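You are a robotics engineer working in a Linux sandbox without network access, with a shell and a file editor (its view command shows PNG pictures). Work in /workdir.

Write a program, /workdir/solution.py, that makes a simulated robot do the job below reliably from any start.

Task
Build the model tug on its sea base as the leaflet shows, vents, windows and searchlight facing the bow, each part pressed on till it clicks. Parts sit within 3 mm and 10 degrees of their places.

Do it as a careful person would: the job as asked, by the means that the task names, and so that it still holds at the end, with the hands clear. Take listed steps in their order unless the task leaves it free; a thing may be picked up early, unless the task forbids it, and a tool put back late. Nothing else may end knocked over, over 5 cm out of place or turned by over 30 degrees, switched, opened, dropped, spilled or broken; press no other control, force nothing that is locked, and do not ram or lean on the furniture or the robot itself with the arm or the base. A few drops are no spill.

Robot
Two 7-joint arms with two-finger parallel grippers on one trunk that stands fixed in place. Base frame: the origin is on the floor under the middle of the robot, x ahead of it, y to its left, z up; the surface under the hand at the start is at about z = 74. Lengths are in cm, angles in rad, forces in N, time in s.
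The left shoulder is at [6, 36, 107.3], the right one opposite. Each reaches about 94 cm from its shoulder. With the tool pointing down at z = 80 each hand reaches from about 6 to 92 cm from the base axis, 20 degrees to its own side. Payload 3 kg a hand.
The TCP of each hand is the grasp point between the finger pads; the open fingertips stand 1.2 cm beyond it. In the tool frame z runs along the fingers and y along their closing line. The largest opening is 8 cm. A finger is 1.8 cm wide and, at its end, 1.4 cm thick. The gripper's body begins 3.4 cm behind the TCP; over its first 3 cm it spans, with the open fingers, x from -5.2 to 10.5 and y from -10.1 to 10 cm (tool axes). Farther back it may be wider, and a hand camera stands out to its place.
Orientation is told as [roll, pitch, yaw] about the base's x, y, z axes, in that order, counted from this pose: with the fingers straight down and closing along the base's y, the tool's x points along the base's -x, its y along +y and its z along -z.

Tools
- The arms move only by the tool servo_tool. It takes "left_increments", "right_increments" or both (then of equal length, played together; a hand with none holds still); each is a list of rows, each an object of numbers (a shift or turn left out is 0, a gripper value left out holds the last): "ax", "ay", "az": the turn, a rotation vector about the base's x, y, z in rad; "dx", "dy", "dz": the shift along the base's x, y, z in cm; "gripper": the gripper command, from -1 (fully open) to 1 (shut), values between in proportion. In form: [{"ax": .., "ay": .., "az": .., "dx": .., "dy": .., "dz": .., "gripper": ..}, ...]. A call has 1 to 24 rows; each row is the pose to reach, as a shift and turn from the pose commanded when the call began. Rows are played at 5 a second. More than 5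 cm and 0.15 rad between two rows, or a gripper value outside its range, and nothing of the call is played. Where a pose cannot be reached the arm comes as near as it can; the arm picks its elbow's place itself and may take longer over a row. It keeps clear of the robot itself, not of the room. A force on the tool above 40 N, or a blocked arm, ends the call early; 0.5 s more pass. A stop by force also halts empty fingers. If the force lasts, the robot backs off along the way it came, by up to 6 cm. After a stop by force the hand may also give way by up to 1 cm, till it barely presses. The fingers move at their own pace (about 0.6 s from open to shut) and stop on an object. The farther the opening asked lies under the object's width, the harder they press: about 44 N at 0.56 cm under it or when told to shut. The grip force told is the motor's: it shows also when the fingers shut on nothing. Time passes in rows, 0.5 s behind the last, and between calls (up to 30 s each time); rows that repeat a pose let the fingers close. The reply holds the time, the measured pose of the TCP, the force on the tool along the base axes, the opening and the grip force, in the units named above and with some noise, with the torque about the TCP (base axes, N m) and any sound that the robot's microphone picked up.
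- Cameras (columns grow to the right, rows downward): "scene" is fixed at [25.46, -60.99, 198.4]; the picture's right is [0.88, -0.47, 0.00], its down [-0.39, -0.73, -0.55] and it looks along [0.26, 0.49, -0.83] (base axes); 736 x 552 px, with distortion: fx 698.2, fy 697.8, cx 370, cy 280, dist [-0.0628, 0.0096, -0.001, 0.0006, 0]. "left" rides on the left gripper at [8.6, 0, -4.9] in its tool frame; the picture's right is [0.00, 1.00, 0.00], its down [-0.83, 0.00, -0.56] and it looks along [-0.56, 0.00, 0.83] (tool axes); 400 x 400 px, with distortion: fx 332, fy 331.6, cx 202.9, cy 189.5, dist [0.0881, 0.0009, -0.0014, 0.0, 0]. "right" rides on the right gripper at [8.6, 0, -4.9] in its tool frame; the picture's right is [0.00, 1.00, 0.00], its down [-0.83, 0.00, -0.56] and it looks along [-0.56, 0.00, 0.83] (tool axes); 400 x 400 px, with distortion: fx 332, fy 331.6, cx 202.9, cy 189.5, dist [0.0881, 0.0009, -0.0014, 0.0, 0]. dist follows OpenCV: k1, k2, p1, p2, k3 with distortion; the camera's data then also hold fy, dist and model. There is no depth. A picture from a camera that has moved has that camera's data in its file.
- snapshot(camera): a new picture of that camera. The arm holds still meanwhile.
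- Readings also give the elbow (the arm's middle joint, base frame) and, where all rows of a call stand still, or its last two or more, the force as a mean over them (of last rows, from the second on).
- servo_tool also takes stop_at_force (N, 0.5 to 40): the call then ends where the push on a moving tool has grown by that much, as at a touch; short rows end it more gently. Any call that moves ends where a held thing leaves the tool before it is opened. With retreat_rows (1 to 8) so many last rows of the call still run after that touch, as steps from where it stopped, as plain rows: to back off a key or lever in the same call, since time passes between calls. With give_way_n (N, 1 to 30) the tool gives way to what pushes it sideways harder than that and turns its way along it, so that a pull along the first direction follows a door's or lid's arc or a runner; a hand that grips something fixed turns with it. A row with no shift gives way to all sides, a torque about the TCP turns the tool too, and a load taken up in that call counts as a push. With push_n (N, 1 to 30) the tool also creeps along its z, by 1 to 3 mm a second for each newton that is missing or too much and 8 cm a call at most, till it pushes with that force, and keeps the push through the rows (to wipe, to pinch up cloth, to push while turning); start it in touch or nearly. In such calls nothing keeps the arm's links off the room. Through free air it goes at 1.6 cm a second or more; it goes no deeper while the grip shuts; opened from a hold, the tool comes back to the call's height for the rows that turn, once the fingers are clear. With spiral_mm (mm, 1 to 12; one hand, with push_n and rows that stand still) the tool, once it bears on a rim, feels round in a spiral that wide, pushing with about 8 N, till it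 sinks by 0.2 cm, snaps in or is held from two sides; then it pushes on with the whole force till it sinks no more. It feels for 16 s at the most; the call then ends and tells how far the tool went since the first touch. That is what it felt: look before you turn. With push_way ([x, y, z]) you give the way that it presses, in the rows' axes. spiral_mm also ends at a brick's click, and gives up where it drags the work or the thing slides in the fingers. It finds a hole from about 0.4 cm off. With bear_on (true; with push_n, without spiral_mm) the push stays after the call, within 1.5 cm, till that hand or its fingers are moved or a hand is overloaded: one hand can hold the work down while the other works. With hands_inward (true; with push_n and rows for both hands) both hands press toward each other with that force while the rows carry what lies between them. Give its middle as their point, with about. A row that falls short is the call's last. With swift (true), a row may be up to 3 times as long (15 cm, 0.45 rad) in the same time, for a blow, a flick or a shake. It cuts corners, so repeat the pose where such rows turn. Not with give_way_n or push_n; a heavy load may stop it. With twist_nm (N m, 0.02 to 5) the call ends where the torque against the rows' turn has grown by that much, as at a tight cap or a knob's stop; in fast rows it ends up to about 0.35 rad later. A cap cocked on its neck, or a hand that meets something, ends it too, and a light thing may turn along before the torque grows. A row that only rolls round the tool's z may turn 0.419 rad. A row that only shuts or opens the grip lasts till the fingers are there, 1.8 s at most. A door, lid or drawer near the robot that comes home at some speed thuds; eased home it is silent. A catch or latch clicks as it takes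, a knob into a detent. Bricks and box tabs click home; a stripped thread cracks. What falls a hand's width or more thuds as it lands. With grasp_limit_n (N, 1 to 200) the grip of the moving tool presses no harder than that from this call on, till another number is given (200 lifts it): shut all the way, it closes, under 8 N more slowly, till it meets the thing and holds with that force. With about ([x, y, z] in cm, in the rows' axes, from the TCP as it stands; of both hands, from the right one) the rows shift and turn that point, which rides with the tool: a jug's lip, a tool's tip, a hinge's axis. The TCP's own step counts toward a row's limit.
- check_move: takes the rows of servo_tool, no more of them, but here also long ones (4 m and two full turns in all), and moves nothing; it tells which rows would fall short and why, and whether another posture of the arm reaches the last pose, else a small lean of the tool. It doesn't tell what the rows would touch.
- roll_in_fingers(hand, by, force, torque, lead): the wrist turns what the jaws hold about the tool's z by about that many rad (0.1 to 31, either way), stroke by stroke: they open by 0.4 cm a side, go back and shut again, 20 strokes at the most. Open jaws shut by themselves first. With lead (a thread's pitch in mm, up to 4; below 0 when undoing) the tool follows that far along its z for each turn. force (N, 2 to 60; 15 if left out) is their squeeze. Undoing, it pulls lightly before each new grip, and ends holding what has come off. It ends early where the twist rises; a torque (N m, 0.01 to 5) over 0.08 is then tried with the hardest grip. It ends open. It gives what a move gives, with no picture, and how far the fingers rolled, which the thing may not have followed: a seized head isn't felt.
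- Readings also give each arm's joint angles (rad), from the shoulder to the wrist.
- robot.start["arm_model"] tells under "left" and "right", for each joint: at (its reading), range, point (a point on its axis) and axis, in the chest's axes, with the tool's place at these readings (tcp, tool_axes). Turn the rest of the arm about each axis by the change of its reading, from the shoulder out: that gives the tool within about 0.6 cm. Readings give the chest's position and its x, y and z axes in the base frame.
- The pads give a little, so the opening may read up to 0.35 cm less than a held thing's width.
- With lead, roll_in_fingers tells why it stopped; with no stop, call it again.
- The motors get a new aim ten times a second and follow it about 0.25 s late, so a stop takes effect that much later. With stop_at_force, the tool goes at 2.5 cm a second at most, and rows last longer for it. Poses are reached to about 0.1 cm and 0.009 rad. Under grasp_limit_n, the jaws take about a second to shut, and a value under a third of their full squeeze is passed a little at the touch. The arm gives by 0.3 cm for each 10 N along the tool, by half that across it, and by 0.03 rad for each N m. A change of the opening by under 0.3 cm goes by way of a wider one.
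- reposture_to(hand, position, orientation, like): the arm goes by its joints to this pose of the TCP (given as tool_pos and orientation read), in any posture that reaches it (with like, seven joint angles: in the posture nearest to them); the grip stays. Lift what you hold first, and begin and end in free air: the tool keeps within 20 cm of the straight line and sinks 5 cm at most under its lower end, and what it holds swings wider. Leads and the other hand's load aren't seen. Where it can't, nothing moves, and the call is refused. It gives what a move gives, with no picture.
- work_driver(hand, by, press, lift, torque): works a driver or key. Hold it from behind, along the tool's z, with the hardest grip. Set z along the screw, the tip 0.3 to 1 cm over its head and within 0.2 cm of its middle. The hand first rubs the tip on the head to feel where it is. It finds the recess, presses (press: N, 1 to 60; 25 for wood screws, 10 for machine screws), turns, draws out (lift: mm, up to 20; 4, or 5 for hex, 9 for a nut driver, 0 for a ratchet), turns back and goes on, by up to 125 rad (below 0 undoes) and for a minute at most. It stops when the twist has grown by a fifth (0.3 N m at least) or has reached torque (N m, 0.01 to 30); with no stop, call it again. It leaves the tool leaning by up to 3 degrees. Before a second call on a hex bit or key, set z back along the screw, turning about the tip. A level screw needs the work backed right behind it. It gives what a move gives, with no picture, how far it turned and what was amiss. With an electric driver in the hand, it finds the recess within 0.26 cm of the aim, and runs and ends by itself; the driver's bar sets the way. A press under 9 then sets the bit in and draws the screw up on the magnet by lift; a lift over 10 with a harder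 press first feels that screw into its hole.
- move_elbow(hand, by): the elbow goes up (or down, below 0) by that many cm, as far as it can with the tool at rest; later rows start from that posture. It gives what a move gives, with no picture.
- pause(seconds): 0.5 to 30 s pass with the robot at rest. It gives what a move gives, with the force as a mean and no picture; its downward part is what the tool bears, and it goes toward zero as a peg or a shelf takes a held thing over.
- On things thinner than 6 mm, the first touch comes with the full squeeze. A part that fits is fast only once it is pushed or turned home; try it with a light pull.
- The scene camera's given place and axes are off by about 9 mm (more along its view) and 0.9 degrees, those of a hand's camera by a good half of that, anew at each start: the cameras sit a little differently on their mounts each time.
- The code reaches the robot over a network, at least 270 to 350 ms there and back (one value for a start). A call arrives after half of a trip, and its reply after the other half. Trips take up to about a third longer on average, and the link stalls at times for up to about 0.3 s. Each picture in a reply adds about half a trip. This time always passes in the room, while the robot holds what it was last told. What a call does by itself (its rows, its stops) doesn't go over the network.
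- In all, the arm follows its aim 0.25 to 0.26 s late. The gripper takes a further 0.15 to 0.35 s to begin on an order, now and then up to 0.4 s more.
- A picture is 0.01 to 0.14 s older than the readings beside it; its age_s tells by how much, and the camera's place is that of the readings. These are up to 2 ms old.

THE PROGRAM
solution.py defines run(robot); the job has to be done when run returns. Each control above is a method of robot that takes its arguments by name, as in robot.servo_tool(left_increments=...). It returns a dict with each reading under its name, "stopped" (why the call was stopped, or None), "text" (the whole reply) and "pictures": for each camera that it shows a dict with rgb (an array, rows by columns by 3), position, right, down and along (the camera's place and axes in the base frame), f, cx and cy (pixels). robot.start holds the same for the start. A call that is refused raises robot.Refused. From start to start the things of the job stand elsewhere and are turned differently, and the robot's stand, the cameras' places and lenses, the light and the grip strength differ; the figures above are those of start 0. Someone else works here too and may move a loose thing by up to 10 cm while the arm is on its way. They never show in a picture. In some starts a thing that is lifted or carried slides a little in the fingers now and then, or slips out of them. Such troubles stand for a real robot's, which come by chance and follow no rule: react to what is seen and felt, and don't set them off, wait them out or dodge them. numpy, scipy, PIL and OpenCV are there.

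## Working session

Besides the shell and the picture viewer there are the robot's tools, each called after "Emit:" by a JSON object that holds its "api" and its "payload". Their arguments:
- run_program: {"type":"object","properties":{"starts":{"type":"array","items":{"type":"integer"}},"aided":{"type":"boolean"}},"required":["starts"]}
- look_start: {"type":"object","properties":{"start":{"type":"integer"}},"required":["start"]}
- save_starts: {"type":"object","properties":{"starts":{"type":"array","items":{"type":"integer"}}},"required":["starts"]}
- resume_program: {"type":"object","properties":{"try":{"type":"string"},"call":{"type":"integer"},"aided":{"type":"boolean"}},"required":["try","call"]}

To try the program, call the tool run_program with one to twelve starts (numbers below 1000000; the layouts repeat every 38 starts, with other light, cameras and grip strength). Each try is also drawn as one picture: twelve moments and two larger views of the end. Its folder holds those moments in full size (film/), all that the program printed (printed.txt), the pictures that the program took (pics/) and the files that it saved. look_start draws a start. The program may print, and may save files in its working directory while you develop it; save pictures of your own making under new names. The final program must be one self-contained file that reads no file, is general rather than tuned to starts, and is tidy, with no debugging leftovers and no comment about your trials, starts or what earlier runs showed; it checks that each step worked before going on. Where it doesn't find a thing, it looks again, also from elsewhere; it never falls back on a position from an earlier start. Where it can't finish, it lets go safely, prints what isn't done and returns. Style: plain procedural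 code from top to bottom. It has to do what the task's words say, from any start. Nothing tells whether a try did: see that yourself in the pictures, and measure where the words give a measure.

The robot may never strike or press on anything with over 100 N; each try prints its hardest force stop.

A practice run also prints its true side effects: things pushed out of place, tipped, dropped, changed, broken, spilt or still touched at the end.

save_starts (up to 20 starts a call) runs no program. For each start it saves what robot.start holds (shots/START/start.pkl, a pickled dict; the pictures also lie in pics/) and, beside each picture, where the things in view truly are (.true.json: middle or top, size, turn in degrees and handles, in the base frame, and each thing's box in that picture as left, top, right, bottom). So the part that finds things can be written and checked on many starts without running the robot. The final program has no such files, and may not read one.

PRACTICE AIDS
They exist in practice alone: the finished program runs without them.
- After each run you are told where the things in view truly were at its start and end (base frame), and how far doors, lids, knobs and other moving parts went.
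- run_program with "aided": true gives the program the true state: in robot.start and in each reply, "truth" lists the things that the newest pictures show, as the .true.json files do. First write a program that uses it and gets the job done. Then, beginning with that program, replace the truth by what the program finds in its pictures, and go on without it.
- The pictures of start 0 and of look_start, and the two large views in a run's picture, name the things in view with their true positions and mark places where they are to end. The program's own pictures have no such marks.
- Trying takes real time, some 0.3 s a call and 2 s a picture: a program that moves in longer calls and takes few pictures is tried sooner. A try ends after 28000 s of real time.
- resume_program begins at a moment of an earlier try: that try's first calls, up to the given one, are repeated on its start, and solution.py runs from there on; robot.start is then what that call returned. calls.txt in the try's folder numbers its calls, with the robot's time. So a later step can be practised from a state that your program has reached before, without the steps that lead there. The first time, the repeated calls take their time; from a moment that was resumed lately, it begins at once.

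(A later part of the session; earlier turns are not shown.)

```bash
cd /workdir; cat src/c_arm.py src/g_plan.py
```

```text
# ---------------------------------------------------------------- the arms

HANDS = ("left", "right")
SIDE = {"left": 1, "right": -1}
OTHER = {"left": "right", "right": "left"}
ARM_LENGTH, WRIST_BACK, WRIST_OFFSET = 71.9, 20.7, 8.8
# The forearm's end as boxes round the wrist, with x toward the shoulder and z along the tool.
FOREARM_BOXES = np.array([[(0, -13, -5), (12, 13, 5)], [(0, -7, -5.5), (14.5, 7, 5.5)]])
ROW_SHIFT, ROW_TURN = 4.5, 0.135

rig = {}     # the robot, its last readings, the hand cameras' mounts and the sounds heard


def tool_at(position, yaw, lean=(0, 0, 0)):
    """A tool pose: fingers down, turned by yaw, then leant by a turn about the room's axes."""
    return pose_of(position, turn(lean) @ turn(UP * yaw) @ TOOL_DOWN)


def tool_pose(hand):
    return rig["pose"][hand]


def opening(hand):
    return rig["reading"][f"{hand}_gripper_width"]


def note(reply):
    """Keeps a reply's readings and sounds."""
    rig["reading"].update({key: value for key, value in reply.items() if key.startswith(HANDS)})
    for hand in HANDS:
        rotation = Rotation.from_euler("xyz", rig["reading"][f"{hand}_orientation"]).as_matrix()
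        rig["pose"][hand] = pose_of(rig["reading"][f"{hand}_tool_pos"], rotation @ TOOL_DOWN)
    for line in reply["text"].splitlines():
        if line.startswith("heard"):
            rig["heard"] += [word.strip(",.") for word in line.split()[1:]]
    return reply


def shoulder(hand):
    return np.add(rig["start"]["chest position"], rig["start"]["arm_model"][hand]["point"][1])


def wrist_window(hand, position):
    """The middle and half width of the tool yaws that the last joint allows at a place."""
    arm = rig["start"]["arm_model"][hand]
    way = position - shoulder(hand)
    low, high = arm["range"][6]
    return np.arctan2(way[1], way[0]) + np.sign(arm["axis"][6][2]) * (low + high) / 2, (high - low) / 2


def coordinates(hand, pose):
    """A tool pose as position, yaw (counted the way that the wrist has to turn) and lean."""
    rotation = pose[:3, :3] @ TOOL_DOWN
    middle, _ = wrist_window(hand, pose[:3, 3])
    yaw = np.arctan2(rotation[1, 0] - rotation[0, 1], rotation[0, 0] + rotation[1, 1])
    return np.r_[pose[:3, 3], middle + wrap(yaw - middle), turn_vector(rotation @ turn(-UP * yaw))]


def reach_to_spare(hand, pose):
    """How far (cm) a tool pose lies inside the arm's reach; a wrist near its stop counts as well."""
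    along = pose[:3, 2]
    way = pose[:3, 3] - WRIST_BACK * along - shoulder(hand)
    stretch = np.hypot(way @ along, np.linalg.norm(way - (way @ along) * along) - WRIST_OFFSET)
    middle, half = wrist_window(hand, pose[:3, 3])
    return min(ARM_LENGTH - stretch, 10 * (half - 0.25 - abs(coordinates(hand, pose)[3] - middle)),
               SIDE[hand] * pose[1, 3] + 26)


def path_through(hand, poses, pace=1.0):
    """The poses of the rows that lead through the given ones, gently at both ends."""
    points = np.array([coordinates(hand, pose) for pose in poses])
    steps = np.diff(points, axis=0)
    lengths = np.maximum(np.linalg.norm(steps[:, :3], axis=1) / ROW_SHIFT,
                         (np.abs(steps[:, 3]) + np.linalg.norm(steps[:, 4:], axis=1)) / ROW_TURN)
    marks = np.r_[0, np.cumsum(lengths + 1e-6)]
    speeds = np.r_[0.5, np.ones(max(0, int(np.ceil(marks[-1] / pace - 1.15)))), 0.5, 0.15]
    places = np.cumsum(speeds) / speeds.sum() * marks[-1]
    rows = np.array([np.interp(places, marks, column) for column in points.T]).T
    return [tool_at(row[:3], row[3], row[4:]) for row in rows]


def rows_from(origin, poses, width=None):
    names = ("dx", "dy", "dz", "ax", "ay", "az")
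    grip = {} if width is None else {"gripper": float(np.clip(1 - width / 4, -1, 1))}
    return [dict(zip(names, map(float, np.r_[pose[:3, 3] - origin[:3, 3],
                                             turn_vector(pose[:3, :3] @ origin[:3, :3].T)])), **grip) for pose in poses]


def servo(hand, rows, **options):
    return note(rig["robot"].servo_tool(**{f"{hand}_increments": rows}, **options))


def move(hand, *poses, width=None, pace=1.0, **options):
    """Moves the tool through the poses and lets it settle. Tells whether it got there."""
    origin = tool_pose(hand)
    path = path_through(hand, [origin, *poses], pace) + [poses[-1]] * 2
    for done in range(0, len(path), 24):
        stretch = path[done:done + 24]
        if servo(hand, rows_from(origin, stretch, width), **options)["stopped"]:
            return False
        origin = stretch[-1]
    return np.linalg.norm(tool_pose(hand)[:3, 3] - origin[:3, 3]) < 1


def set_opening(hand, width, **options):
    servo(hand, rows_from(np.eye(4), [np.eye(4)] * 2, width), **options)


def hand_boxes(width):
    """The fingers, the gripper's body, its camera and the wrist, as (low, high) corners in the tool frame."""
    fingers = [((-x, side * width / 2, z0), (x, side * (width / 2 + thick), z1)) for side in (-1, 1)
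               for x, thick, z0, z1 in ((0.9, 1.45, -0.3, 1.2), (1.0, 2.0, -1.6, -0.3), (1.05, 2.7, -3.4, -1.6))]
    body = [((-2.0, -10.2, -6), (2.0, 10.2, -3.4)), ((-3.2, -10.4, -12), (3.2, 10.4, -6)),
            ((-5.3, -2.2, -9), (0, 2.2, -4.6)), ((0, -0.8, -9), (8, 0.8, -5)), ((6.6, -1.8, -8), (10.5, 1.8, -3.4)),
            ((-6, -6, -28), (6, 6, -10))]
    return np.sort(np.array(fingers + body, float), axis=1)


# ---------------------------------------------------------------- planning grips and paths

job = {}     # the boat so far and its pose, the leaflet's pose, the loose parts and the other things on the table
GAP = 1.6    # how much wider than a part the fingers open to take it
RELEASE_GAP = 1.2
TIP_ROOM = 0.2  # how far the fingertips stay over what a part stands on
REGRIP = 4   # the cost of putting a part down to take it anew
HOPELESS = 20  # the cost of a grip by which a part cannot be seated
HOVER = 2.0  # the height over its seat from which a part is lined up
PITCHES, ROLLS = np.radians([0, 11, -11, 22, -22, 32, -32, 42, -42]), np.radians([0, 8, -8, 15, -15, 22, -22])


def stands(pose):
    return tilt_of(pose) < 0.45


def scene_without(part=None):
    loose = [(MODELS[p["kind"]], p["pose"]) for p in job["loose"] if p is not part and p["pose"] is not None]
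    return [(job["boat"], job["base"]), (MODELS["leaflet"], job["leaflet"]), *loose]


def cloud(model, pose):
    if "cloud" not in model:
        model["cloud"] = np.vstack([model["corners"], skin_of(model, int(200 * model["radius"]))[0]])
    return carry(pose, model["cloud"])


def obstacles(part=None):
    return np.vstack([job["others"], *[cloud(*thing) for thing in scene_without(part)]])


def near(points, place, radius=34):
    return points[np.linalg.norm(points[:, :2] - place[:2], axis=1) < radius]


def gaps(pose, boxes, points):
    """How far each of some boxes, given in a pose's frame, stays from the points and from the table."""
    local = pose[:3, :3].T @ (points - pose[:3, 3]).T
    for axis in (2, 0, 1):
        local = local[:, (local[axis] > boxes[:, 0, axis].min() - 2) & (local[axis] < boxes[:, 1, axis].max() + 2)]
    x, y, z = (np.maximum(boxes[:, :1, axis] - local[axis], local[axis] - boxes[:, 1:, axis]) for axis in range(3))
    return (np.maximum(np.maximum(x, y), z).min(1, initial=2),
            (boxes * pose[2, :3]).min(1).sum(1) + pose[2, 3] - TABLE_Z)


def clearances(hand, pose, boxes, points):
    """The gaps of some boxes on a tool, followed by those of the forearm's end."""
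    along = pose[:3, 2]
    aside = unit(np.cross(along, shoulder(hand) - pose[:3, 3]))
    wrist = pose_of(pose[:3, 3] - WRIST_BACK * along, np.c_[np.cross(aside, along), aside, along])
    return np.hstack([gaps(pose, boxes, points), gaps(wrist, FOREARM_BOXES, points)])


def awkwardness(hand, pose, width, points):
    """The cost of working at a tool pose, and of the way in and out; infinite where the hand cannot."""
    spare, room, boxes = np.inf, np.inf, hand_boxes(width)
    for shift in (0 * UP, -3 * pose[:3, 2], 3 * UP, 9 * UP - 4 * pose[:3, 2]):
        spare = min(spare, reach_to_spare(hand, shifted(pose, shift)))
        if spare < 0.3:
            return np.inf
        apart, above = clearances(hand, shifted(pose, shift), boxes, points)
        room = min(room, apart[:6].min() * 1.5 + 0.6, apart[6:].min(), above[6:].min())
        if room < -0.5 or above.min() < 0.1:
            return np.inf
    return 0.1 * max(0, 4 - spare) + max(0, 1.5 - spare) + 0.6 * max(0, 1.5 - room) + 8 * max(0, 0.6 - room)


def best_seat(hand, held, kind, width, points):
    """The easiest way to seat a part that lies so in the hand: (cost, its pose on the base)."""
    def cost(place):
        tool = job["base"] @ place @ inverse(held)
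        eye = (tool @ rig["mount"][hand])[:3, 3]
        sight = (job["base"] @ place)[:3, 3] + 0.8 * UP - eye
        blind = cast(job["boat"], job["base"], eye, unit(sight)[None])[0][0] < np.linalg.norm(sight)
        return awkwardness(hand, tool, width + RELEASE_GAP, points) + 1.5 * blind

    count = SYMMETRY.get(kind, 1)
    places = [upright(*job["seat"], 2 * np.pi * k / count) for k in range(count)]
    return min(((cost(place), place) for place in places), key=first)


def seating_cost(hand, part, grip, width, points, otherwise):
    """What it costs to seat a part by a grip, or what it costs otherwise if that is too tight a fit.
    As long as a socket has not been seen, this is a mean over its turns."""
    turns = np.radians((0, 30, 60)) if part["kind"] in ROUND and not part["socket"] else (0,)
    costs = [best_seat(hand, inverse(grip) @ upright(0, 0, 0, yaw), part["kind"], width, points)[0] for yaw in turns]
    return np.mean([cost if cost < job["tightest"] else otherwise for cost in costs])


def tool_turn(yaw, pitch=0.0, roll=0.0):
    return turn(UP * yaw) @ turn((0, pitch, 0)) @ turn((roll, 0, 0)) @ TOOL_DOWN


def lowest_points(rotation, width):
    """How high the lowest points of the fingers and of the rest of the hand are over the TCP."""
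    lowest = (hand_boxes(width) * rotation[2]).min(1).sum(1)
    return np.array([lowest[:6].min(), lowest[6:].min()])


def standing_grips(kind, table=GRIPS):
    """Ways to take a standing part, as (cost, the tool's pose in its frame, width), the plainest first."""
    grips = []
    for (angle, x, z, width, dislike), side, pitch, roll in product(table[kind], (90, -90), PITCHES, ROLLS):
        rotation = tool_turn(np.radians(angle + side), pitch, roll)
        fingers, body = z + lowest_points(rotation, width + GAP)
        raised = max(0, (z - 1.2 if table is PEG_GRIPS else TIP_ROOM) - fingers)
        if raised < (0.3 if table is PEG_GRIPS else 0.8 if width > 3.5 else 0.5) and body + raised > 0.4:
            cost = dislike + 2 * abs(pitch) + (4 if kind == "hull" else 12) * abs(roll)
            grips.append((cost, pose_of((x, 0, z + raised), rotation), width))
    return sorted(grips, key=first)


def best_release(kind, held, width):
    """How to let a held part go so that it ends most nearly upright, seen from the place on the table:
    (cost, the tool's pose, how far the part falls, the pose in which it comes to rest)."""
    model, releases = MODELS[kind], []
    leans = [*product(np.arange(-50, 51, 5), [0]), *product([0], np.arange(-55, 56, 10))]
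    for rotation in [held[:3, :3].T] + [tool_turn(0, *np.radians(lean)) for lean in leans]:
        pose, lean = set_down(model, rotation @ held[:3, :3]), tilt_of(rotation @ TOOL_DOWN)
        tool = pose @ inverse(held)
        fall = max(0, *((0.15, 0.7) - lowest_points(rotation, width + RELEASE_GAP) - tool[2, 3]))
        if lean < 1 and fall < 5:
            rested = tipped_to_rest(model, pose[:3, :3])
            swing = turn_vector(rested @ pose[:3, :3].T)
            unlucky = tipped_to_rest(model, turn(-0.12 * unit(swing)) @ pose[:3, :3])
            cost = 3 * (tilt_of(rested) + tilt_of(unlucky)) + 2 * np.linalg.norm(swing) + fall + 0.5 * lean
            releases.append((cost, shifted(tool, fall * UP), fall, set_down(model, rested)))
    return min(releases, key=first)


def pad_gap(model, grip, side):
    """How far from the TCP one finger's pad meets a part, by a grip given in the part's frame."""
    pad = carry(grip, [(x, 0, z) for x, z in product(np.linspace(-0.9, 0.9, 13), np.linspace(-0.3, 1.2, 11))])
    eye = carry(grip, (0, 500 * side, 0))
    return 500 - cast(model, np.eye(4), eye, unit(pad - eye))[0].min()


def lying_grips(kind, pose):
    """Ways to take a part that has fallen over; the better they serve to stand it up, the less they cost."""
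    model, up, grips = MODELS[kind], pose[2, :3], []
    lines = [line for line in np.eye(3)[:2 + (kind in LONG)] if abs(line @ up) < 0.45]
    if kind in (*ROUND, "vent", "mast") and abs(up[2]) < 0.8:
        lines = [unit(np.cross(up, UP))]
    for line, side, pitch in product(lines, (1, -1), np.radians([0, 24, -24, 38, -38, 50, -50])):
        along = turn(pitch * line) @ unit((line @ up) * line - up)
        rotation = np.c_[np.cross(side * line, along), side * line, along]
        grip = pose_of(np.insert(LYING_GRIPS[kind], 1, 0) - 0.45 * along, rotation)
        fingers = lowest_points(pose[:3, :3] @ rotation, np.ptp(model["corners"] @ line) + GAP)[0]
        grip = shifted(grip, up * max(0, (model["corners"] @ up).min() + TIP_ROOM - grip[:3, 3] @ up - fingers))
        plus, minus = pad_gap(model, grip, 1), pad_gap(model, grip, -1)
        if 0.3 < plus + minus < 8 - GAP:
            grip = grip @ pose_of((0, (plus - minus) / 2, 0))
            grips.append((best_release(kind, inverse(grip), plus + minus)[0] + 0.5 * abs(pitch), grip, plus + minus))
    return sorted(grips, key=first)


def grips_for(kind, pose):
    return standing_grips(kind) if stands(pose) else lying_grips(kind, pose)


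def best_grip(part, pose, grips, points, by_detour=None):
    """The best of some grips for a part at a pose, or None. Seating it counts too, if the cost is given
    of doing so by a detour over the table."""
    best = dict(cost=np.inf)
    around = near(np.vstack([points, cloud(MODELS[part["kind"]], pose)]), pose[:3, 3])
    at_seat = near(points, carry(job["base"], job["seat"]))
    for (cost, grip, width), hand in product(grips, HANDS):
        cost += 0.01 * abs(pose[1, 3] - 36 * SIDE[hand])
        cost += sum(2 for other, tool in part["failed"] if other == hand and np.abs(tool - pose @ grip).max() < 0.6)
        if cost < best["cost"]:
            cost += awkwardness(hand, pose @ grip, width + GAP, around)
        if cost < best["cost"] and by_detour:
            cost += seating_cost(hand, part, grip, width, at_seat, by_detour)
        if cost < best["cost"]:
            best = dict(cost=cost, hand=hand, grip=grip, width=width)
    return best if best["cost"] < np.inf else None


def plan_drag(part, plan, points):
    """A pose nearby to which a part can be drawn by a grip, and where there is room to take it."""
    model, start, grips = MODELS[part["kind"]], part["pose"], standing_grips(part["kind"])[:40]
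    tree, best = cKDTree(near(points, start[:3, 3])), (np.inf, None)
    room = min(1.0, tree.query(cloud(model, start))[0].min() - 0.1)
    for distance, heading, yaw in product((3, 6), np.arange(8) * np.pi / 4, (0, 0.3, -0.3)):
        way = [shifted(start @ upright(0, 0, 0, share * yaw), share * distance * turn(UP * heading)[:, 0])
               for share in (0.5, 1)]
        if all(tree.query(cloud(model, pose))[0].min() > room
               and awkwardness(plan["hand"], pose @ plan["grip"], plan["width"] + GAP, tree.data) < plan["cost"] + 1
               for pose in way):
            taking = best_grip(part, way[1], grips, points) or dict(cost=20 + way[1][0, 3])
            best = min(best, (taking["cost"] + 0.05 * distance + abs(yaw), way[1]), key=first)
    return best[1]


def next_grips(part, stance, points):
    """The few grips that serve best once a part rests in a stance: (cost, hand, grip, width)."""
    at_seat, suited = near(points, carry(job["base"], job["seat"])), []
    for (cost, grip, width), hand in product(grips_for(part["kind"], stance), HANDS):
        if len(suited) < 8 or cost < suited[-1][0]:
            cost += seating_cost(hand, part, grip, width, at_seat, HOPELESS) if stands(stance) else 0
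            suited = sorted([*suited, (cost, hand, grip, width)], key=first)[:8]
    return suited


def plan_rest(hand, part, release, stance):
    """A free place on the table, as a pose, where a held part can be let go and taken again a better way; or None."""
    model, points, best = MODELS[part["kind"]], obstacles(part), (np.inf, None)
    suited, tree = next_grips(part, stance, points), cKDTree(points[:, :2])
    places = GRID[::8, ::8][job["bare"][::8, ::8]]
    merit = (np.minimum(tree.query(places)[0], model["radius"] + 7)
             - 0.15 * np.linalg.norm(places - (58, 8 * SIDE[hand]), axis=1))
    for _ in range(16):
        place = places[merit.argmax()]
        around = near(points, place)
        for yaw in np.arange(12) * np.pi / 6:
            spot = upright(*place, TABLE_Z, yaw)
            cost = awkwardness(hand, spot @ release, part["width"] + RELEASE_GAP, around)
            if cost < best[0] and tree.query(cloud(model, spot @ stance)[:, :2])[0].min() > 1.5:
                cost += min([40] + [more + awkwardness(taker, spot @ stance @ grip, width + GAP, around)
                                    for more, taker, grip, width in suited])
                best = min(best, (cost, spot), key=first)
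        if not suited or best[0] < suited[0][0] + 1.2:
            break
        merit[np.linalg.norm(places - place, axis=1) < 7] = -np.inf
    return best[1]


def plan_touch(kind, place):
    """How to press on a seated part with the fingertips: the hand, its pose as it touches, and its opening."""
    pose, best = job["base"] @ place, (5, None)
    points = near(obstacles(), pose[:3, 3])
    for pitch, (x, z, width), hand, degrees in product(PITCHES[:5], TOUCHES[kind], HANDS, range(90, 450, 30)):
        cost = 4 * abs(pitch) + 0.3 * (degrees % 90 > 0) + 0.5 * (hand != job["hand"]) + 0.1 * width
        if cost < best[0] and (width == 0 or degrees % 180 == 0):
            rotation = tool_turn(np.radians(degrees), pitch)
            tip = (-0.6 * np.sign(rotation[2, 0]) * (pitch != 0), 0.4 * (kind == "mast"), 1.2)
            tool = pose @ pose_of((x, 0, z) - rotation @ tip, rotation)
            cost += awkwardness(hand, shifted(tool, 0.7 * UP), width, points)
            best = min(best, (cost, (hand, tool, width)), key=first)
    return best[1]


def load_of(hand):
    return next((part for part in job["loose"] if part["held"] is not None and hand == job["hand"]), None)


def travel(hand, goal, width=None):
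    """Moves the tool and what it holds up, across and down to a pose, clear of everything."""
    start, points, load = tool_pose(hand), obstacles(), load_of(hand)
    boxes = hand_boxes(max(opening(hand), width or 0))
    if load:
        width = None
        corners = carry(load["held"], MODELS[load["kind"]]["corners"])
        boxes = np.vstack([boxes, [[corners.min(0), corners.max(0)]]])
    best = (0.3, None)
    for rise, bend in product((0, 2, 4, 7, 10, 14, 18, 23), (False, True)):
        ends = [shifted(pose, UP * (max(start[2, 3], goal[2, 3]) + rise - pose[2, 3])) for pose in (start, goal)]
        drawn_in = [shifted(pose, (min(0, 62 - pose[0, 3]), 0, 0)) for pose in ends]
        way = [ends[0], *drawn_in * bend, ends[1]]
        room = 2.0
        for pose in path_through(hand, way, 0.7):
            room = min(room, clearances(hand, pose, boxes, points).min(), 3 * reach_to_spare(hand, pose) + 2)
            if room <= best[0]:
                break
        best = max(best, (room, way), key=first)
        if room >= 2.0:
            break
    way = best[1]
    return (way is not None and (way[0][2, 3] < start[2, 3] + 0.3 or move(hand, way[0]))
            and move(hand, *way[1:], width=width) and (way[-1][2, 3] < goal[2, 3] + 0.3 or move(hand, goal, pace=0.6)))
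```

```bash
cd /workdir; cat src/h_job.py
```

```text
# ---------------------------------------------------------------- looking round

LOOK_Z = 103.0
SURVEY = [(42, 10, 0.0), (44, 30, 0.0), (52, 10, 0.9), (70, 8, 0.1), (71, 32, -0.1), (60, 38, -1.2)]
# The certainty from which a part counts as seen; much else looks like the pale ones.
SURE = {kind: 0.24 for kind in GRIPS} | {"deckhouse": 0.45, "vent": 0.35, "roof": 0.38}


def look(hand):
    return read_table(take_view(hand))


def park_pose(hand):
    return tool_at((38, 44 * SIDE[hand], 105), -0.9 * SIDE[hand])


def park(hand):
    """Takes a hand out of the way, and its arm back to an easy posture."""
    pose = park_pose(hand)
    if np.linalg.norm(tool_pose(hand)[:3, 3] - pose[:3, 3]) < 2:
        return True
    if not (travel(hand, pose, 8) if "others" in job else move(hand, pose, width=8)):
        return False
    joints = rig["reading"][f"{hand}_joint angles"]
    easy = rig["easy"].setdefault(hand, joints)
    if np.abs(np.subtract(joints, easy)).max() > 0.6:
        try:
            note(rig["robot"].reposture_to(hand=hand, position=pose[:3, 3].tolist(), like=easy,
                                           orientation=[0, 0, -0.9 * SIDE[hand]]))
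        except rig["robot"].Refused:
            pass
    return True


def can_look(hand, pose):
    return reach_to_spare(hand, pose) > 0.5 and (
        "others" not in job or clearances(hand, pose, hand_boxes(8), obstacles()).min() > 1.2)


def look_from(hand, poses):
    """Views from those of the poses that the hand gets to."""
    go = travel if "others" in job else move
    if not park(OTHER[hand]):
        return []
    return [look(hand) for pose in poses if can_look(hand, pose) and go(hand, pose, width=8)]


def look_round(target, distance, hand=None):
    """Views of a point from three sides."""
    hand = hand or ("left" if target[1] > 0 else "right")
    heading, poses = np.arctan2(*(target - shoulder(hand))[1::-1]), []
    for yaw in (-0.9, 0, 0.9):
        choices = [aimed_at(hand, target, distance + farther, heading + share * yaw, pitch)
                   for farther, share, pitch in ((0, 1, -0.1), (0, 1, -0.35), (7, 1, -0.25), (7, 0.5, -0.4))]
        poses += [pose for pose in choices if can_look(hand, pose)][:1]
    return look_from(hand, poses)


def survey(aside=0):
    """Views of the whole table from both hands; aside varies the viewpoints."""
    return [view for hand in HANDS for view in look_from(hand, [
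        tool_at((x - 3 * aside, SIDE[hand] * (y + 3 * aside), LOOK_Z), SIDE[hand] * (yaw - 0.3 * aside))
        for x, y, yaw in SURVEY])]


def calibrate(views):
    """Finds the sea base, and on it how each camera truly sits on its hand. Adds its views to the others."""
    guess = guess_base(views)
    if guess is None:
        return None
    for hand in HANDS[::-1]:
        middle, _ = wrist_window(hand, guess[:3, 3])
        views += look_from(hand, [aimed_at(hand, guess[:3, 3] + 2 * UP, 28, middle + SIDE[hand] * yaw, pitch)
                                  for yaw, pitch in ((-1.9, 0.15), (0, 0), (1.9, 0.15))])
    guess, fits = guess_base(views), []
    for yaw in (0, np.pi):
        rig["trim"] = {hand: np.eye(4) for hand in HANDS}
        fit = fit_pose(MODELS["base"], guess @ upright(0, 0, 0, yaw), views, (), (30, 20, 12, 6, 3, 2), trimmed=HANDS)
        fits.append((*fit, rig["trim"]))
    pose, share, rig["trim"] = max(fits, key=second)
    return pose if share > 0.68 else None


def calibrate_closely(views):
    """Refines the base's pose and the cameras' mounts with close views of the sea from opposite sides."""
    target = carry(job["base"], (7, -1.5, 2.4))
    for hand in HANDS:
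        middle, _ = wrist_window(hand, target)
        views = views + look_from(hand, [aimed_at(hand, target, 15, middle + yaw) for yaw in (-1.6, 0, 1.6)])
    job["base"] = fit_pose(MODELS["base"], job["base"], views, scene_without()[1:], (6, 3, 2, 2), trimmed=HANDS)[0]


def map_table():
    """Looks over the table till it knows the base, the leaflet's stand and all else that stands there."""
    views = [read_table(view_of(hand, rig["start"]["pictures"][hand])) for hand in HANDS]
    for attempt in range(3):
        views += survey(attempt)
        job["base"] = calibrate(views)
        job["leaflet"] = None if job["base"] is None else find_leaflet(views, [(job["boat"], job["base"])])
        if job["leaflet"] is not None:
            break
        views = []
    else:
        return False
    for part in sorted(job["loose"], key=lambda part: -MODELS[part["kind"]]["radius"]):
        spot(part, views, search(part["kind"], views, scene_without(part)))
    job["others"] = other_things(views, scene_without())
    taken, seen = carve(views, at_height(GRID, TABLE_Z + 0.6))
    job["foreign"] = cv2.dilate((taken & ~covered(scene_without(), GRID, 2.5)).astype(np.uint8), np.ones((5, 5))) > 0
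    bare = (~taken | covered(scene_without()[2:], GRID, 3)) & (seen > 1) & (np.abs(GRID - (67, 0)) < (22, 47)).all(2)
    job["bare"] = cv2.erode(bare.astype(np.uint8), np.ones((15, 15))) > 0
    calibrate_closely(views)
    return True


def spot(part, views, found):
    """Takes the best of what a search found in some views for the part, if it is sure enough, and tells so."""
    kind = part["kind"]
    if found and found[0][0] > SURE[kind]:
        part.update(pose=found[0][1], views=views_of(MODELS[kind], found[0][1], views, 4), socket=False)
    return part["pose"] is not None


def sweeps(part):
    """Sets of views in which to seek a part: of where it last was, of the boat and of the whole table."""
    if part["last"] is not None:
        yield look_round(np.r_[part["last"][:2], TABLE_Z], 36)
    yield survey(1)
    yield [view for hand in HANDS for view in look_round(job["base"][:3, 3] + 3 * UP, 33, hand)]
    yield survey(-1)


def seek(part):
    """Looks for a part, however it may lie, and makes sure of it from close by. Tells whether it was found."""
    def around(place, found, within):
        return [entry for entry in found if (np.linalg.norm(carry(entry[1], model["middle"]) - place) < 6) == within]

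    kind, model, others = part["kind"], MODELS[part["kind"]], scene_without(part)
    fallen = None if part["last"] is None else ~job["foreign"]
    for views in sweeps(part):
        found = [entry for entry in search(kind, views, others, fallen) if entry[0] > 0.4 * SURE[kind]]
        for _ in range(3):
            if not found:
                break
            place = carry(found[0][1], model["middle"])
            close = look_round(place, 19 + 1.2 * model["radius"])
            if spot(part, close, around(place, search(kind, close, others, fallen), True)):
                if fallen is None:
                    job["others"] = job["others"][~covered([(model, part["pose"])], job["others"][:, :2], 2.5)]
                    job["foreign"] &= ~covered([(model, part["pose"])], GRID, 3.5)
                return True
            found = around(place, found, False)
    return False


def recheck(part, view):
    """Refits a loose part to a close view, and tells whether it is still about where it was."""
    kind, others, level = part["kind"], scene_without(part), tilt_of(part["pose"]) < 0.01
    pose, share = fit_pose(MODELS[kind], part["pose"], [view], others, (18, 9, 4, 2) if kind in LONG else (12, 6, 3, 2))
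    moved = np.linalg.norm((pose - part["pose"])[:3, 3])
    if share < (0.45 if level else 0.3) or (kind == "hull" and moved > 0.8):
        part.update(last=part["pose"][:3, 3], pose=None)
        return False
    part["views"] = [view] + part["views"] * int(moved < 0.4)
    pose = settle(kind, pose, part["views"], others)[1]
    if kind in ROUND and level:
        pose = upright(*pose[:3, 3], yaw_of(part["pose"]))
    change, part["pose"] = inverse(part["pose"]) @ pose, pose
    return np.linalg.norm(change[:3, 3]) < 0.8 and np.linalg.norm(turn_vector(change)) < 0.2


def fit_boat(pose, views, others=(), reaches=(9, 4, 2, 2)):
    return fit_pose(job["boat"], pose, views, [*scene_without()[1:], *others], reaches, (1, 1, 1e-4, 1e-5, 1e-5, 0.1))


def refit_boat(views, others=()):
    """Refits the boat to some views, and tells whether they show it about where it was."""
    pose, share = fit_boat(job["base"], views, others)
    shown = share > (0.3 if np.linalg.norm((pose - job["base"])[:3, 3]) < 0.25 else 0.5)
    if shown:
        job["base"] = pose
    return shown


def find_boat(hand):
    """Looks for the boat round where it last was, and tells whether it is there."""
    for distance in (40, 46):
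        views = look_round(job["base"][:3, 3], distance, hand)
        guess = guess_base(views, 12)
        starts = [job["base"]] + ([] if guess is None else [guess @ upright(0, 0, 0, yaw) for yaw in (0, np.pi)])
        pose, share = max((fit_boat(start, views, (), (30, 20, 12, 6, 3, 2)) for start in starts), key=second)
        if share > 0.55:
            job["base"] = pose
            return True
    return False


# ---------------------------------------------------------------- handling a part

# How far a part may have moved as the fingers shut on it, and since: across them, along their closing line and up.
SHUTTING = (0.15, 0.15, 0.02, 0.003, 0.003, 0.02)
SLIDING = (0.02, 0.05, 0.4, 0.005, 0.02, 0.01)


def holds(hand, part):
    return abs(opening(hand) - part["width"]) < 0.5 and opening(hand) > 0.1


def refit_held(part, view, doubt):
    """Refits how a part lies in the fingers, if the view shows it well enough."""
    kind, fits = part["kind"], []
    # In the hand's shade the grey roof may look brighter or darker than what lies behind it.
    view = dict(view, either_way=kind == "roof")
    for slide in (0, 0.35, 0.7) if doubt is SLIDING else (0,):
        pose, share = fit_pose(MODELS[kind], shifted(view["tool"] @ part["held"], -slide * UP), [view],
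                               scene_without(part), (12, 6, 3, 2), (*doubt[:5], 1e-4 if kind in ROUND else doubt[5]),
                               turn(UP * yaw_of(view["tool"])))
        fits.append((share - 0.1 * slide, pose))
    share, pose = max(fits, key=first)
    if share > 0.42:
        part["held"] = inverse(view["tool"]) @ pose


def back_off(hand, width):
    """Opens the fingers and draws them back along themselves."""
    set_opening(hand, min(width, 8))
    move(hand, shifted(tool_pose(hand), -3.5 * tool_pose(hand)[:3, 2]), pace=0.3)


def grasp(part, plan, force=200):
    """Shuts the fingers on a part by a planned grip, after a last close look. Tells whether they have it."""
    hand, grip, wide, tool = plan["hand"], plan["grip"], plan["width"] + GAP, part["pose"] @ plan["grip"]
    top = cloud(MODELS[part["kind"]], part["pose"])[:, 2].max() - tool[2, 3]
    job["hand"] = hand
    if park(OTHER[hand]) and travel(hand, tool @ pose_of((0, 0, (top + 3.5) / tool[2, 2])), wide):
        if recheck(part, look(hand)):
            tool = part["pose"] @ grip
            if (move(hand, tool @ pose_of((0, 0, -0.8)), stop_at_force=6)
                    and move(hand, tool, pace=0.07, stop_at_force=6)):
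                set_opening(hand, 0, grasp_limit_n=force)
                if holds(hand, plan):
                    return True
            back_off(hand, wide)
        elif part["pose"] is not None:
            return False
    part["failed"].append((hand, tool))
    park(hand)
    return False


def pick_up(part, plan):
    """Takes a part and lifts it. Tells whether it is in the hand."""
    hand, origin = plan["hand"], part["pose"]
    if not grasp(part, plan):
        return False
    held = pose_of((inverse(tool_pose(hand)) @ part["pose"])[:3, 3], plan["grip"][:3, :3].T)
    part.update(held=held, width=opening(hand), origin=origin, pose=None)
    if stands(origin):
        refit_held(part, look(hand), SHUTTING)
    move(hand, shifted(tool_pose(hand), 3 * UP), pace=0.4)
    return holds(hand, part)


def drag(part):
    """Draws a long part by a peg to where it can be taken. Tells whether it could try."""
    points = obstacles(part)
    plan = best_grip(part, part["pose"], standing_grips(part["kind"], PEG_GRIPS), points)
    goal = plan and plan_drag(part, plan, points)
    if goal is None:
        return False
    if grasp(part, plan, 12):
        move(plan["hand"], goal @ inverse(part["pose"]) @ tool_pose(plan["hand"]), pace=0.2, stop_at_force=8)
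        back_off(plan["hand"], plan["width"] + GAP)
        part.update(pose=None, last=goal[:3, 3])
    return True


def socket_yaw(part, view, pose):
    """How the square socket in a round part's underside is turned in the part's frame, or None."""
    square = np.moveaxis(np.mgrid[-2:2:0.025, -2:2:0.025], 0, -1)
    tones, _ = sample(view, "tones", carry(pose, at_height(square, 0)))
    hue = (np.log(SOLIDS[part["kind"]][0][1]) @ TONES)[1:]
    coloured = (tones[..., 1:] @ hue / (hue @ hue) > 0.5).astype(np.uint8)
    outlines = cv2.findContours(coloured, cv2.RETR_EXTERNAL, cv2.CHAIN_APPROX_NONE)[0]
    if not outlines:
        return None
    face = cv2.fillConvexPoly(np.zeros_like(coloured), cv2.convexHull(max(outlines, key=cv2.contourArea)), 1)
    face = cv2.erode(face, cv2.getStructuringElement(cv2.MORPH_ELLIPSE, (17, 17))) > 0
    if not face.any():
        return None
    dark = face & (tones[..., 0] < np.mean(np.percentile(tones[face, 0], (10, 70))))
    count, patches, stats, _ = cv2.connectedComponentsWithStats(dark.astype(np.uint8))
    if count < 2:
        return None
    hole = square[patches == 1 + stats[1:, cv2.CC_STAT_AREA].argmax()] @ (1, 1j)
    hole -= hole.mean()
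    corners = np.sum(hole ** 4) / np.sum(np.abs(hole) ** 4)
    return np.angle(-corners) / 4 if abs(corners) > 0.25 and 0.4 < len(hole) * 0.025 ** 2 < 1.4 else None


def read_socket(hand, part):
    """Shows a round part's underside to the other hand, to learn how its socket is turned."""
    side, other = SIDE[hand], OTHER[hand]
    ready = tool_at((50, 14 * side, 104), 0)
    shown = tool_at((50, 12 * side, 104), 0, (-side * np.pi / 2, 0, 0))
    if travel(hand, ready) and move(hand, shown) and holds(hand, part):
        face = shown @ part["held"]
        for distance, pitch in ((16, -0.97), (18, -0.8), (15, -1.05)):
            viewpoint = aimed_at(other, face[:3, 3], distance, np.arctan2(face[1, 2], face[0, 2]), pitch)
            move(other, shifted(viewpoint, (0, -8 * side, 0)), viewpoint)
            yaw = socket_yaw(part, look(other), tool_pose(hand) @ part["held"])
            if yaw is not None:
                part.update(held=part["held"] @ upright(0, 0, 0, yaw), socket=True)
                break
        move(other, shifted(viewpoint, (0, -12 * side, 0)), park_pose(other))
    if tool_pose(hand)[2, 3] > 100:
        move(hand, ready)
    return part["socket"]


def push_down(hand, force):
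    """Pushes straight down, giving way to the sides, till something clicks or the tool sinks no more."""
    clicks = rig["heard"].count("snap")
    for _ in range(5):
        height = tool_pose(hand)[2, 3]
        servo(hand, [{}] * 10, push_n=force, push_way=[0, 0, -1], give_way_n=1)
        if rig["heard"].count("snap") > clicks or tool_pose(hand)[2, 3] > height - 0.08:
            break


def let_go(hand, part):
    part.update(held=None, last=tool_pose(hand)[:3, 3])
    back_off(hand, part["width"] + RELEASE_GAP)


def put_down(hand, part):
    """Lets a held part go on a free place of the table, as upright as the grip allows, or else where it was taken."""
    _, release, fall, stance = best_release(part["kind"], part["held"], part["width"])
    spot_there = plan_rest(hand, part, release, stance)
    choices = [] if spot_there is None else [(spot_there @ release, spot_there @ stance)]
    for tool, pose in choices + [(part["origin"] @ inverse(part["held"]), part["origin"])]:
        if holds(hand, part) and travel(hand, shifted(tool, HOVER * UP)):
            held = part["held"]
            if stands(part["origin"]):
                refit_held(part, look(hand), SLIDING)
            slid = max(0, (tool @ (held - part["held"]))[2, 3])
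            move(hand, shifted(tool, UP * (max(0, slid - fall) + 0.3 * (fall < 0.1))), pace=0.1, stop_at_force=3)
            if fall < 0.1:
                push_down(hand, 2)
            let_go(hand, part)
            if stands(part["origin"]) and tilt_of(pose) < 0.02:
                part.update(pose=upright(*pose[:3, 3], yaw_of(pose)), views=[])
            return
    move(hand, shifted(tool_pose(hand), UP * (TABLE_Z - tool_pose(hand)[2, 3]) * holds(hand, part)), stop_at_force=2)
    let_go(hand, part)


# ---------------------------------------------------------------- pressing parts on

SHIFTS = [(0, 0), (0.15, 0), (-0.15, 0), (0, 0.15), (0, -0.15)]
FARTHER_SHIFTS = [(0.3, 0), (-0.3, 0), (0.2, 0.2), (-0.2, -0.2), (0.2, -0.2), (-0.2, 0.2)]
TWISTS = [0.07, -0.07, 0.14, -0.14]


def open_joints():
    """How many of the parts on the boat have not been heard to click, or have popped loose since."""
    return len(job["built"]) - rig["heard"].count("snap") + rig["heard"].count("pop")


def line_up(hand, part):
    """Looks at a held part and the boat under it, and tells whether the boat is still about where it was."""
    view = look(hand)
    refit_held(part, view, SLIDING)
    load = [(MODELS[part["kind"]], view["tool"] @ part["held"])]
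    if part["kind"] not in LONG and refit_boat([view], load):
        return True
    load.append((make_model([(block(*box.T.ravel()), UNKNOWN) for box in hand_boxes(opening(hand))]), view["tool"]))
    pose, share = fit_boat(job["base"], [look(OTHER[hand])], load)
    return share > 0.4 and np.linalg.norm((pose - job["base"])[:3, 3]) < 1


def press_on(hand, part, place):
    """Lines a held part up over its place on the boat and pushes it onto its peg. Tells whether it went on."""
    def over(height, shift=(0, 0), twist=0.0):
        tool = shifted(job["base"] @ place @ upright(0, 0, 0, twist), height * UP) @ inverse(part["held"])
        return shifted(tool, turn(UP * yaw_of(tool)) @ (*shift, 0))

    def height():
        return tool_pose(hand)[2, 3] - over(0)[2, 3]

    def goes_on(shift, twist=0.0):
        clicks = rig["heard"].count("snap")
        if not (holds(hand, part) and move(hand, over(clear, shift, twist), pace=0.15, stop_at_force=5)):
            return False
        if kind == "roof":
            # Clicked home while held, the roof would jerk the wheelhouse loose: fingertips press it on later.
            move(hand, over(0.28, shift, twist), pace=0.01, give_way_n=1, stop_at_force=3)
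            on = height() < 0.43
        else:
            push_down(hand, force)
            if kind in LONG and height() > 0.3:
                servo(hand, [{}] * 6, push_n=force + 4, push_way=[0, 0, -1], spiral_mm=3)
            elif rig["heard"].count("snap") == clicks and height() < clear - 0.55:
                push_down(hand, 1.5 * force)
            on = height() < (0.25 if rig["heard"].count("snap") == clicks else clear - 0.35)
        if on:
            return True
        depths[shift] = min(height(), depths.get(shift, np.inf))
        move(hand, shifted(tool_pose(hand), (clear - height()) * UP), pace=0.15)
        return False

    kind, depths = part["kind"], {(0, 0): HOVER}
    force, clear = PUSH.get(kind, LIGHT_PUSH), PEG_HEIGHTS[kind] + 0.3
    for found_anew in (False, True):
        if not (park(OTHER[hand]) and travel(hand, over(HOVER))):
            return False
        if line_up(hand, part) or found_anew:
            break
        if not find_boat(OTHER[hand]):
            return False
    if (any(goes_on(shift) for shift in SHIFTS)
            or any(goes_on(min(depths, key=depths.get), twist) for twist in TWISTS if kind not in LONG)
            or any(goes_on(shift) for shift in FARTHER_SHIFTS)):
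        return True
    move(hand, shifted(tool_pose(hand), 1.5 * UP), pace=0.3)
    return False


def seat_part(hand, part):
    """Seats a held part and lets it go, unless there is too little room for the hand. Tells whether it is on."""
    for _ in range(2):
        if part["kind"] in ROUND and not (part["socket"] or read_socket(hand, part)):
            break
        cost, place = best_seat(hand, part["held"], part["kind"], part["width"], obstacles(part))
        if cost > job["tightest"] + 1 or not holds(hand, part):
            break
        if press_on(hand, part, place):
            let_go(hand, part)
            set_built([*job["built"], (part["kind"], place)])
            job["loose"] = [other for other in job["loose"] if other is not part]
            return True
        part["socket"] = False
    return False


def fit_part(kind):
    """Brings a loose part of a kind to its seat, with as many new tries as it needs. Tells whether it is on."""
    part = min((part for part in job["loose"] if part["kind"] == kind),
               key=lambda part: (part["pose"] is None, part["last"] is None))
    for job["tightest"] in (4, 6, 8, 10):
        by_detour = REGRIP + next_grips(dict(part, socket=True), np.eye(4), obstacles(part))[0][0]
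        if by_detour < HOPELESS:
            break
    for _ in range(24):
        if part["baffled"] > 2 or (part["pose"] is None and not seek(part)):
            return False
        standing = stands(part["pose"])
        plan = best_grip(part, part["pose"], grips_for(kind, part["pose"]), obstacles(part), standing * by_detour)
        if kind in LONG and standing and (plan is None or plan["cost"] > 9) and drag(part):
            continue
        if plan is None:
            job["foreign"] |= covered([(MODELS[kind], part["pose"])], GRID, 2)
            part.update(pose=None, baffled=part["baffled"] + 1)
            continue
        hand = plan["hand"]
        if kind in LONG and standing:
            yaw = coordinates(hand, job["base"] @ upright(*job["seat"], 0) @ plan["grip"])[3]
            views = look_from(hand, [aimed_at(hand, carry(job["base"], job["seat"]), 20, yaw)])
            if not (refit_boat(views) or find_boat(hand)):
                return False
        if pick_up(part, plan) and standing:
            if seat_part(hand, part):
                return True
            job["tightest"] += holds(hand, part)
        if part["held"] is not None and holds(hand, part):
            put_down(hand, part)
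        elif part["held"] is not None:
            let_go(hand, part)
    return False


def touch(kind, place, factor):
    """Presses on a part of the boat with the fingertips. Gives how much too high it stands (0 if not reached)."""
    plan = plan_touch(kind, place)
    if plan is None:
        return 0
    hand, tool, width = plan
    job["hand"] = hand
    if not (park(OTHER[hand]) and travel(hand, shifted(tool, 2.2 * UP), width)):
        return 0
    move(hand, shifted(tool, 0.45 * UP), pace=0.08, stop_at_force=2)
    push_down(hand, factor * PUSH.get(kind, LIGHT_PUSH))
    height = tool_pose(hand)[2, 3] - tool[2, 3]
    move(hand, shifted(tool, 2.5 * UP + tool_pose(hand)[:3, 3] - tool[:3, 3] - min(0, height) * UP), pace=0.3)
    return height


def set_built(built):
    job["built"] = built
    job["boat"] = make_model(SOLIDS["base"] + [(carry(place, points), colour) for kind, place in built
                                               for points, colour in SOLIDS[kind]])


def loose_part(kind, last=None):
    return dict(kind=kind, pose=None, last=last, held=None, socket=False, failed=[], baffled=0)


def close_joints(allowed):
    """Presses on the boat's parts till no more joints are open than allowed: first on the newest and on those that
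    carry others. A part that turns out not to sit on its peg counts as loose again."""
    roofed = any(kind == "roof" for kind, _ in job["built"])
    entries = [entry for entry in job["built"][::-1] if not (roofed and entry[0] == "wheelhouse")]
    likely = [k for k, (kind, _) in enumerate(entries) if k == 0 or kind in CARRIERS]
    for group in (likely, [k for k in range(len(entries)) if k not in likely]):
        for factor, k in product((1, 1.5), group):
            kind, place = entries[k]
            if open_joints() <= allowed:
                return
            if abs(touch(kind, place, factor)) > 0.4 and open_joints() > allowed and (k == 0 or kind not in CARRIERS):
                set_built([entry for entry in job["built"] if entry is not entries[k]])
                job["loose"].append(loose_part(kind, (job["base"] @ place)[:3, 3]))
                return


# ---------------------------------------------------------------- the job

def steps_left():
    return [step for step in STEPS if not any(np.allclose(place[:3, 3], step[2]) for _, place in job["built"])]


def build():
    """Fits the parts in the leaflet's order, and sees to it that each joint has clicked."""
    for _ in range(2 * len(STEPS)):
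        _, kind, job["seat"] = steps_left()[0]
        still_open = max(0, open_joints())
        if not fit_part(kind):
            return
        close_joints(still_open)
        if not steps_left():
            close_joints(0)
        if not steps_left():
            return


def run(robot):
    rig.update(robot=robot, start=robot.start, reading={}, pose={}, heard=[], table={}, easy={},
               trim={hand: np.eye(4) for hand in HANDS})
    note(robot.start)
    rig["mount"] = {hand: inverse(tool_pose(hand)) @ camera_frame(robot.start["pictures"][hand]) for hand in HANDS}
    job.clear()
    job.update(hand=None, loose=[loose_part(kind) for _, kind, _ in STEPS])
    set_built([])
    if not map_table():
        print("Not done: the sea base or the leaflet was not found.")
        return
    try:
        build()
    except robot.Refused as refusal:
        print("The robot refused a move:", refusal)
        if load_of(job["hand"]):
            put_down(job["hand"], load_of(job["hand"]))
    for hand in HANDS:
        park(hand)
    if steps_left():
        print("Not done:", ", ".join(name for name, _, _ in steps_left()))
    elif open_joints() > 0:
        print("Not done: a joint has not clicked.")
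```

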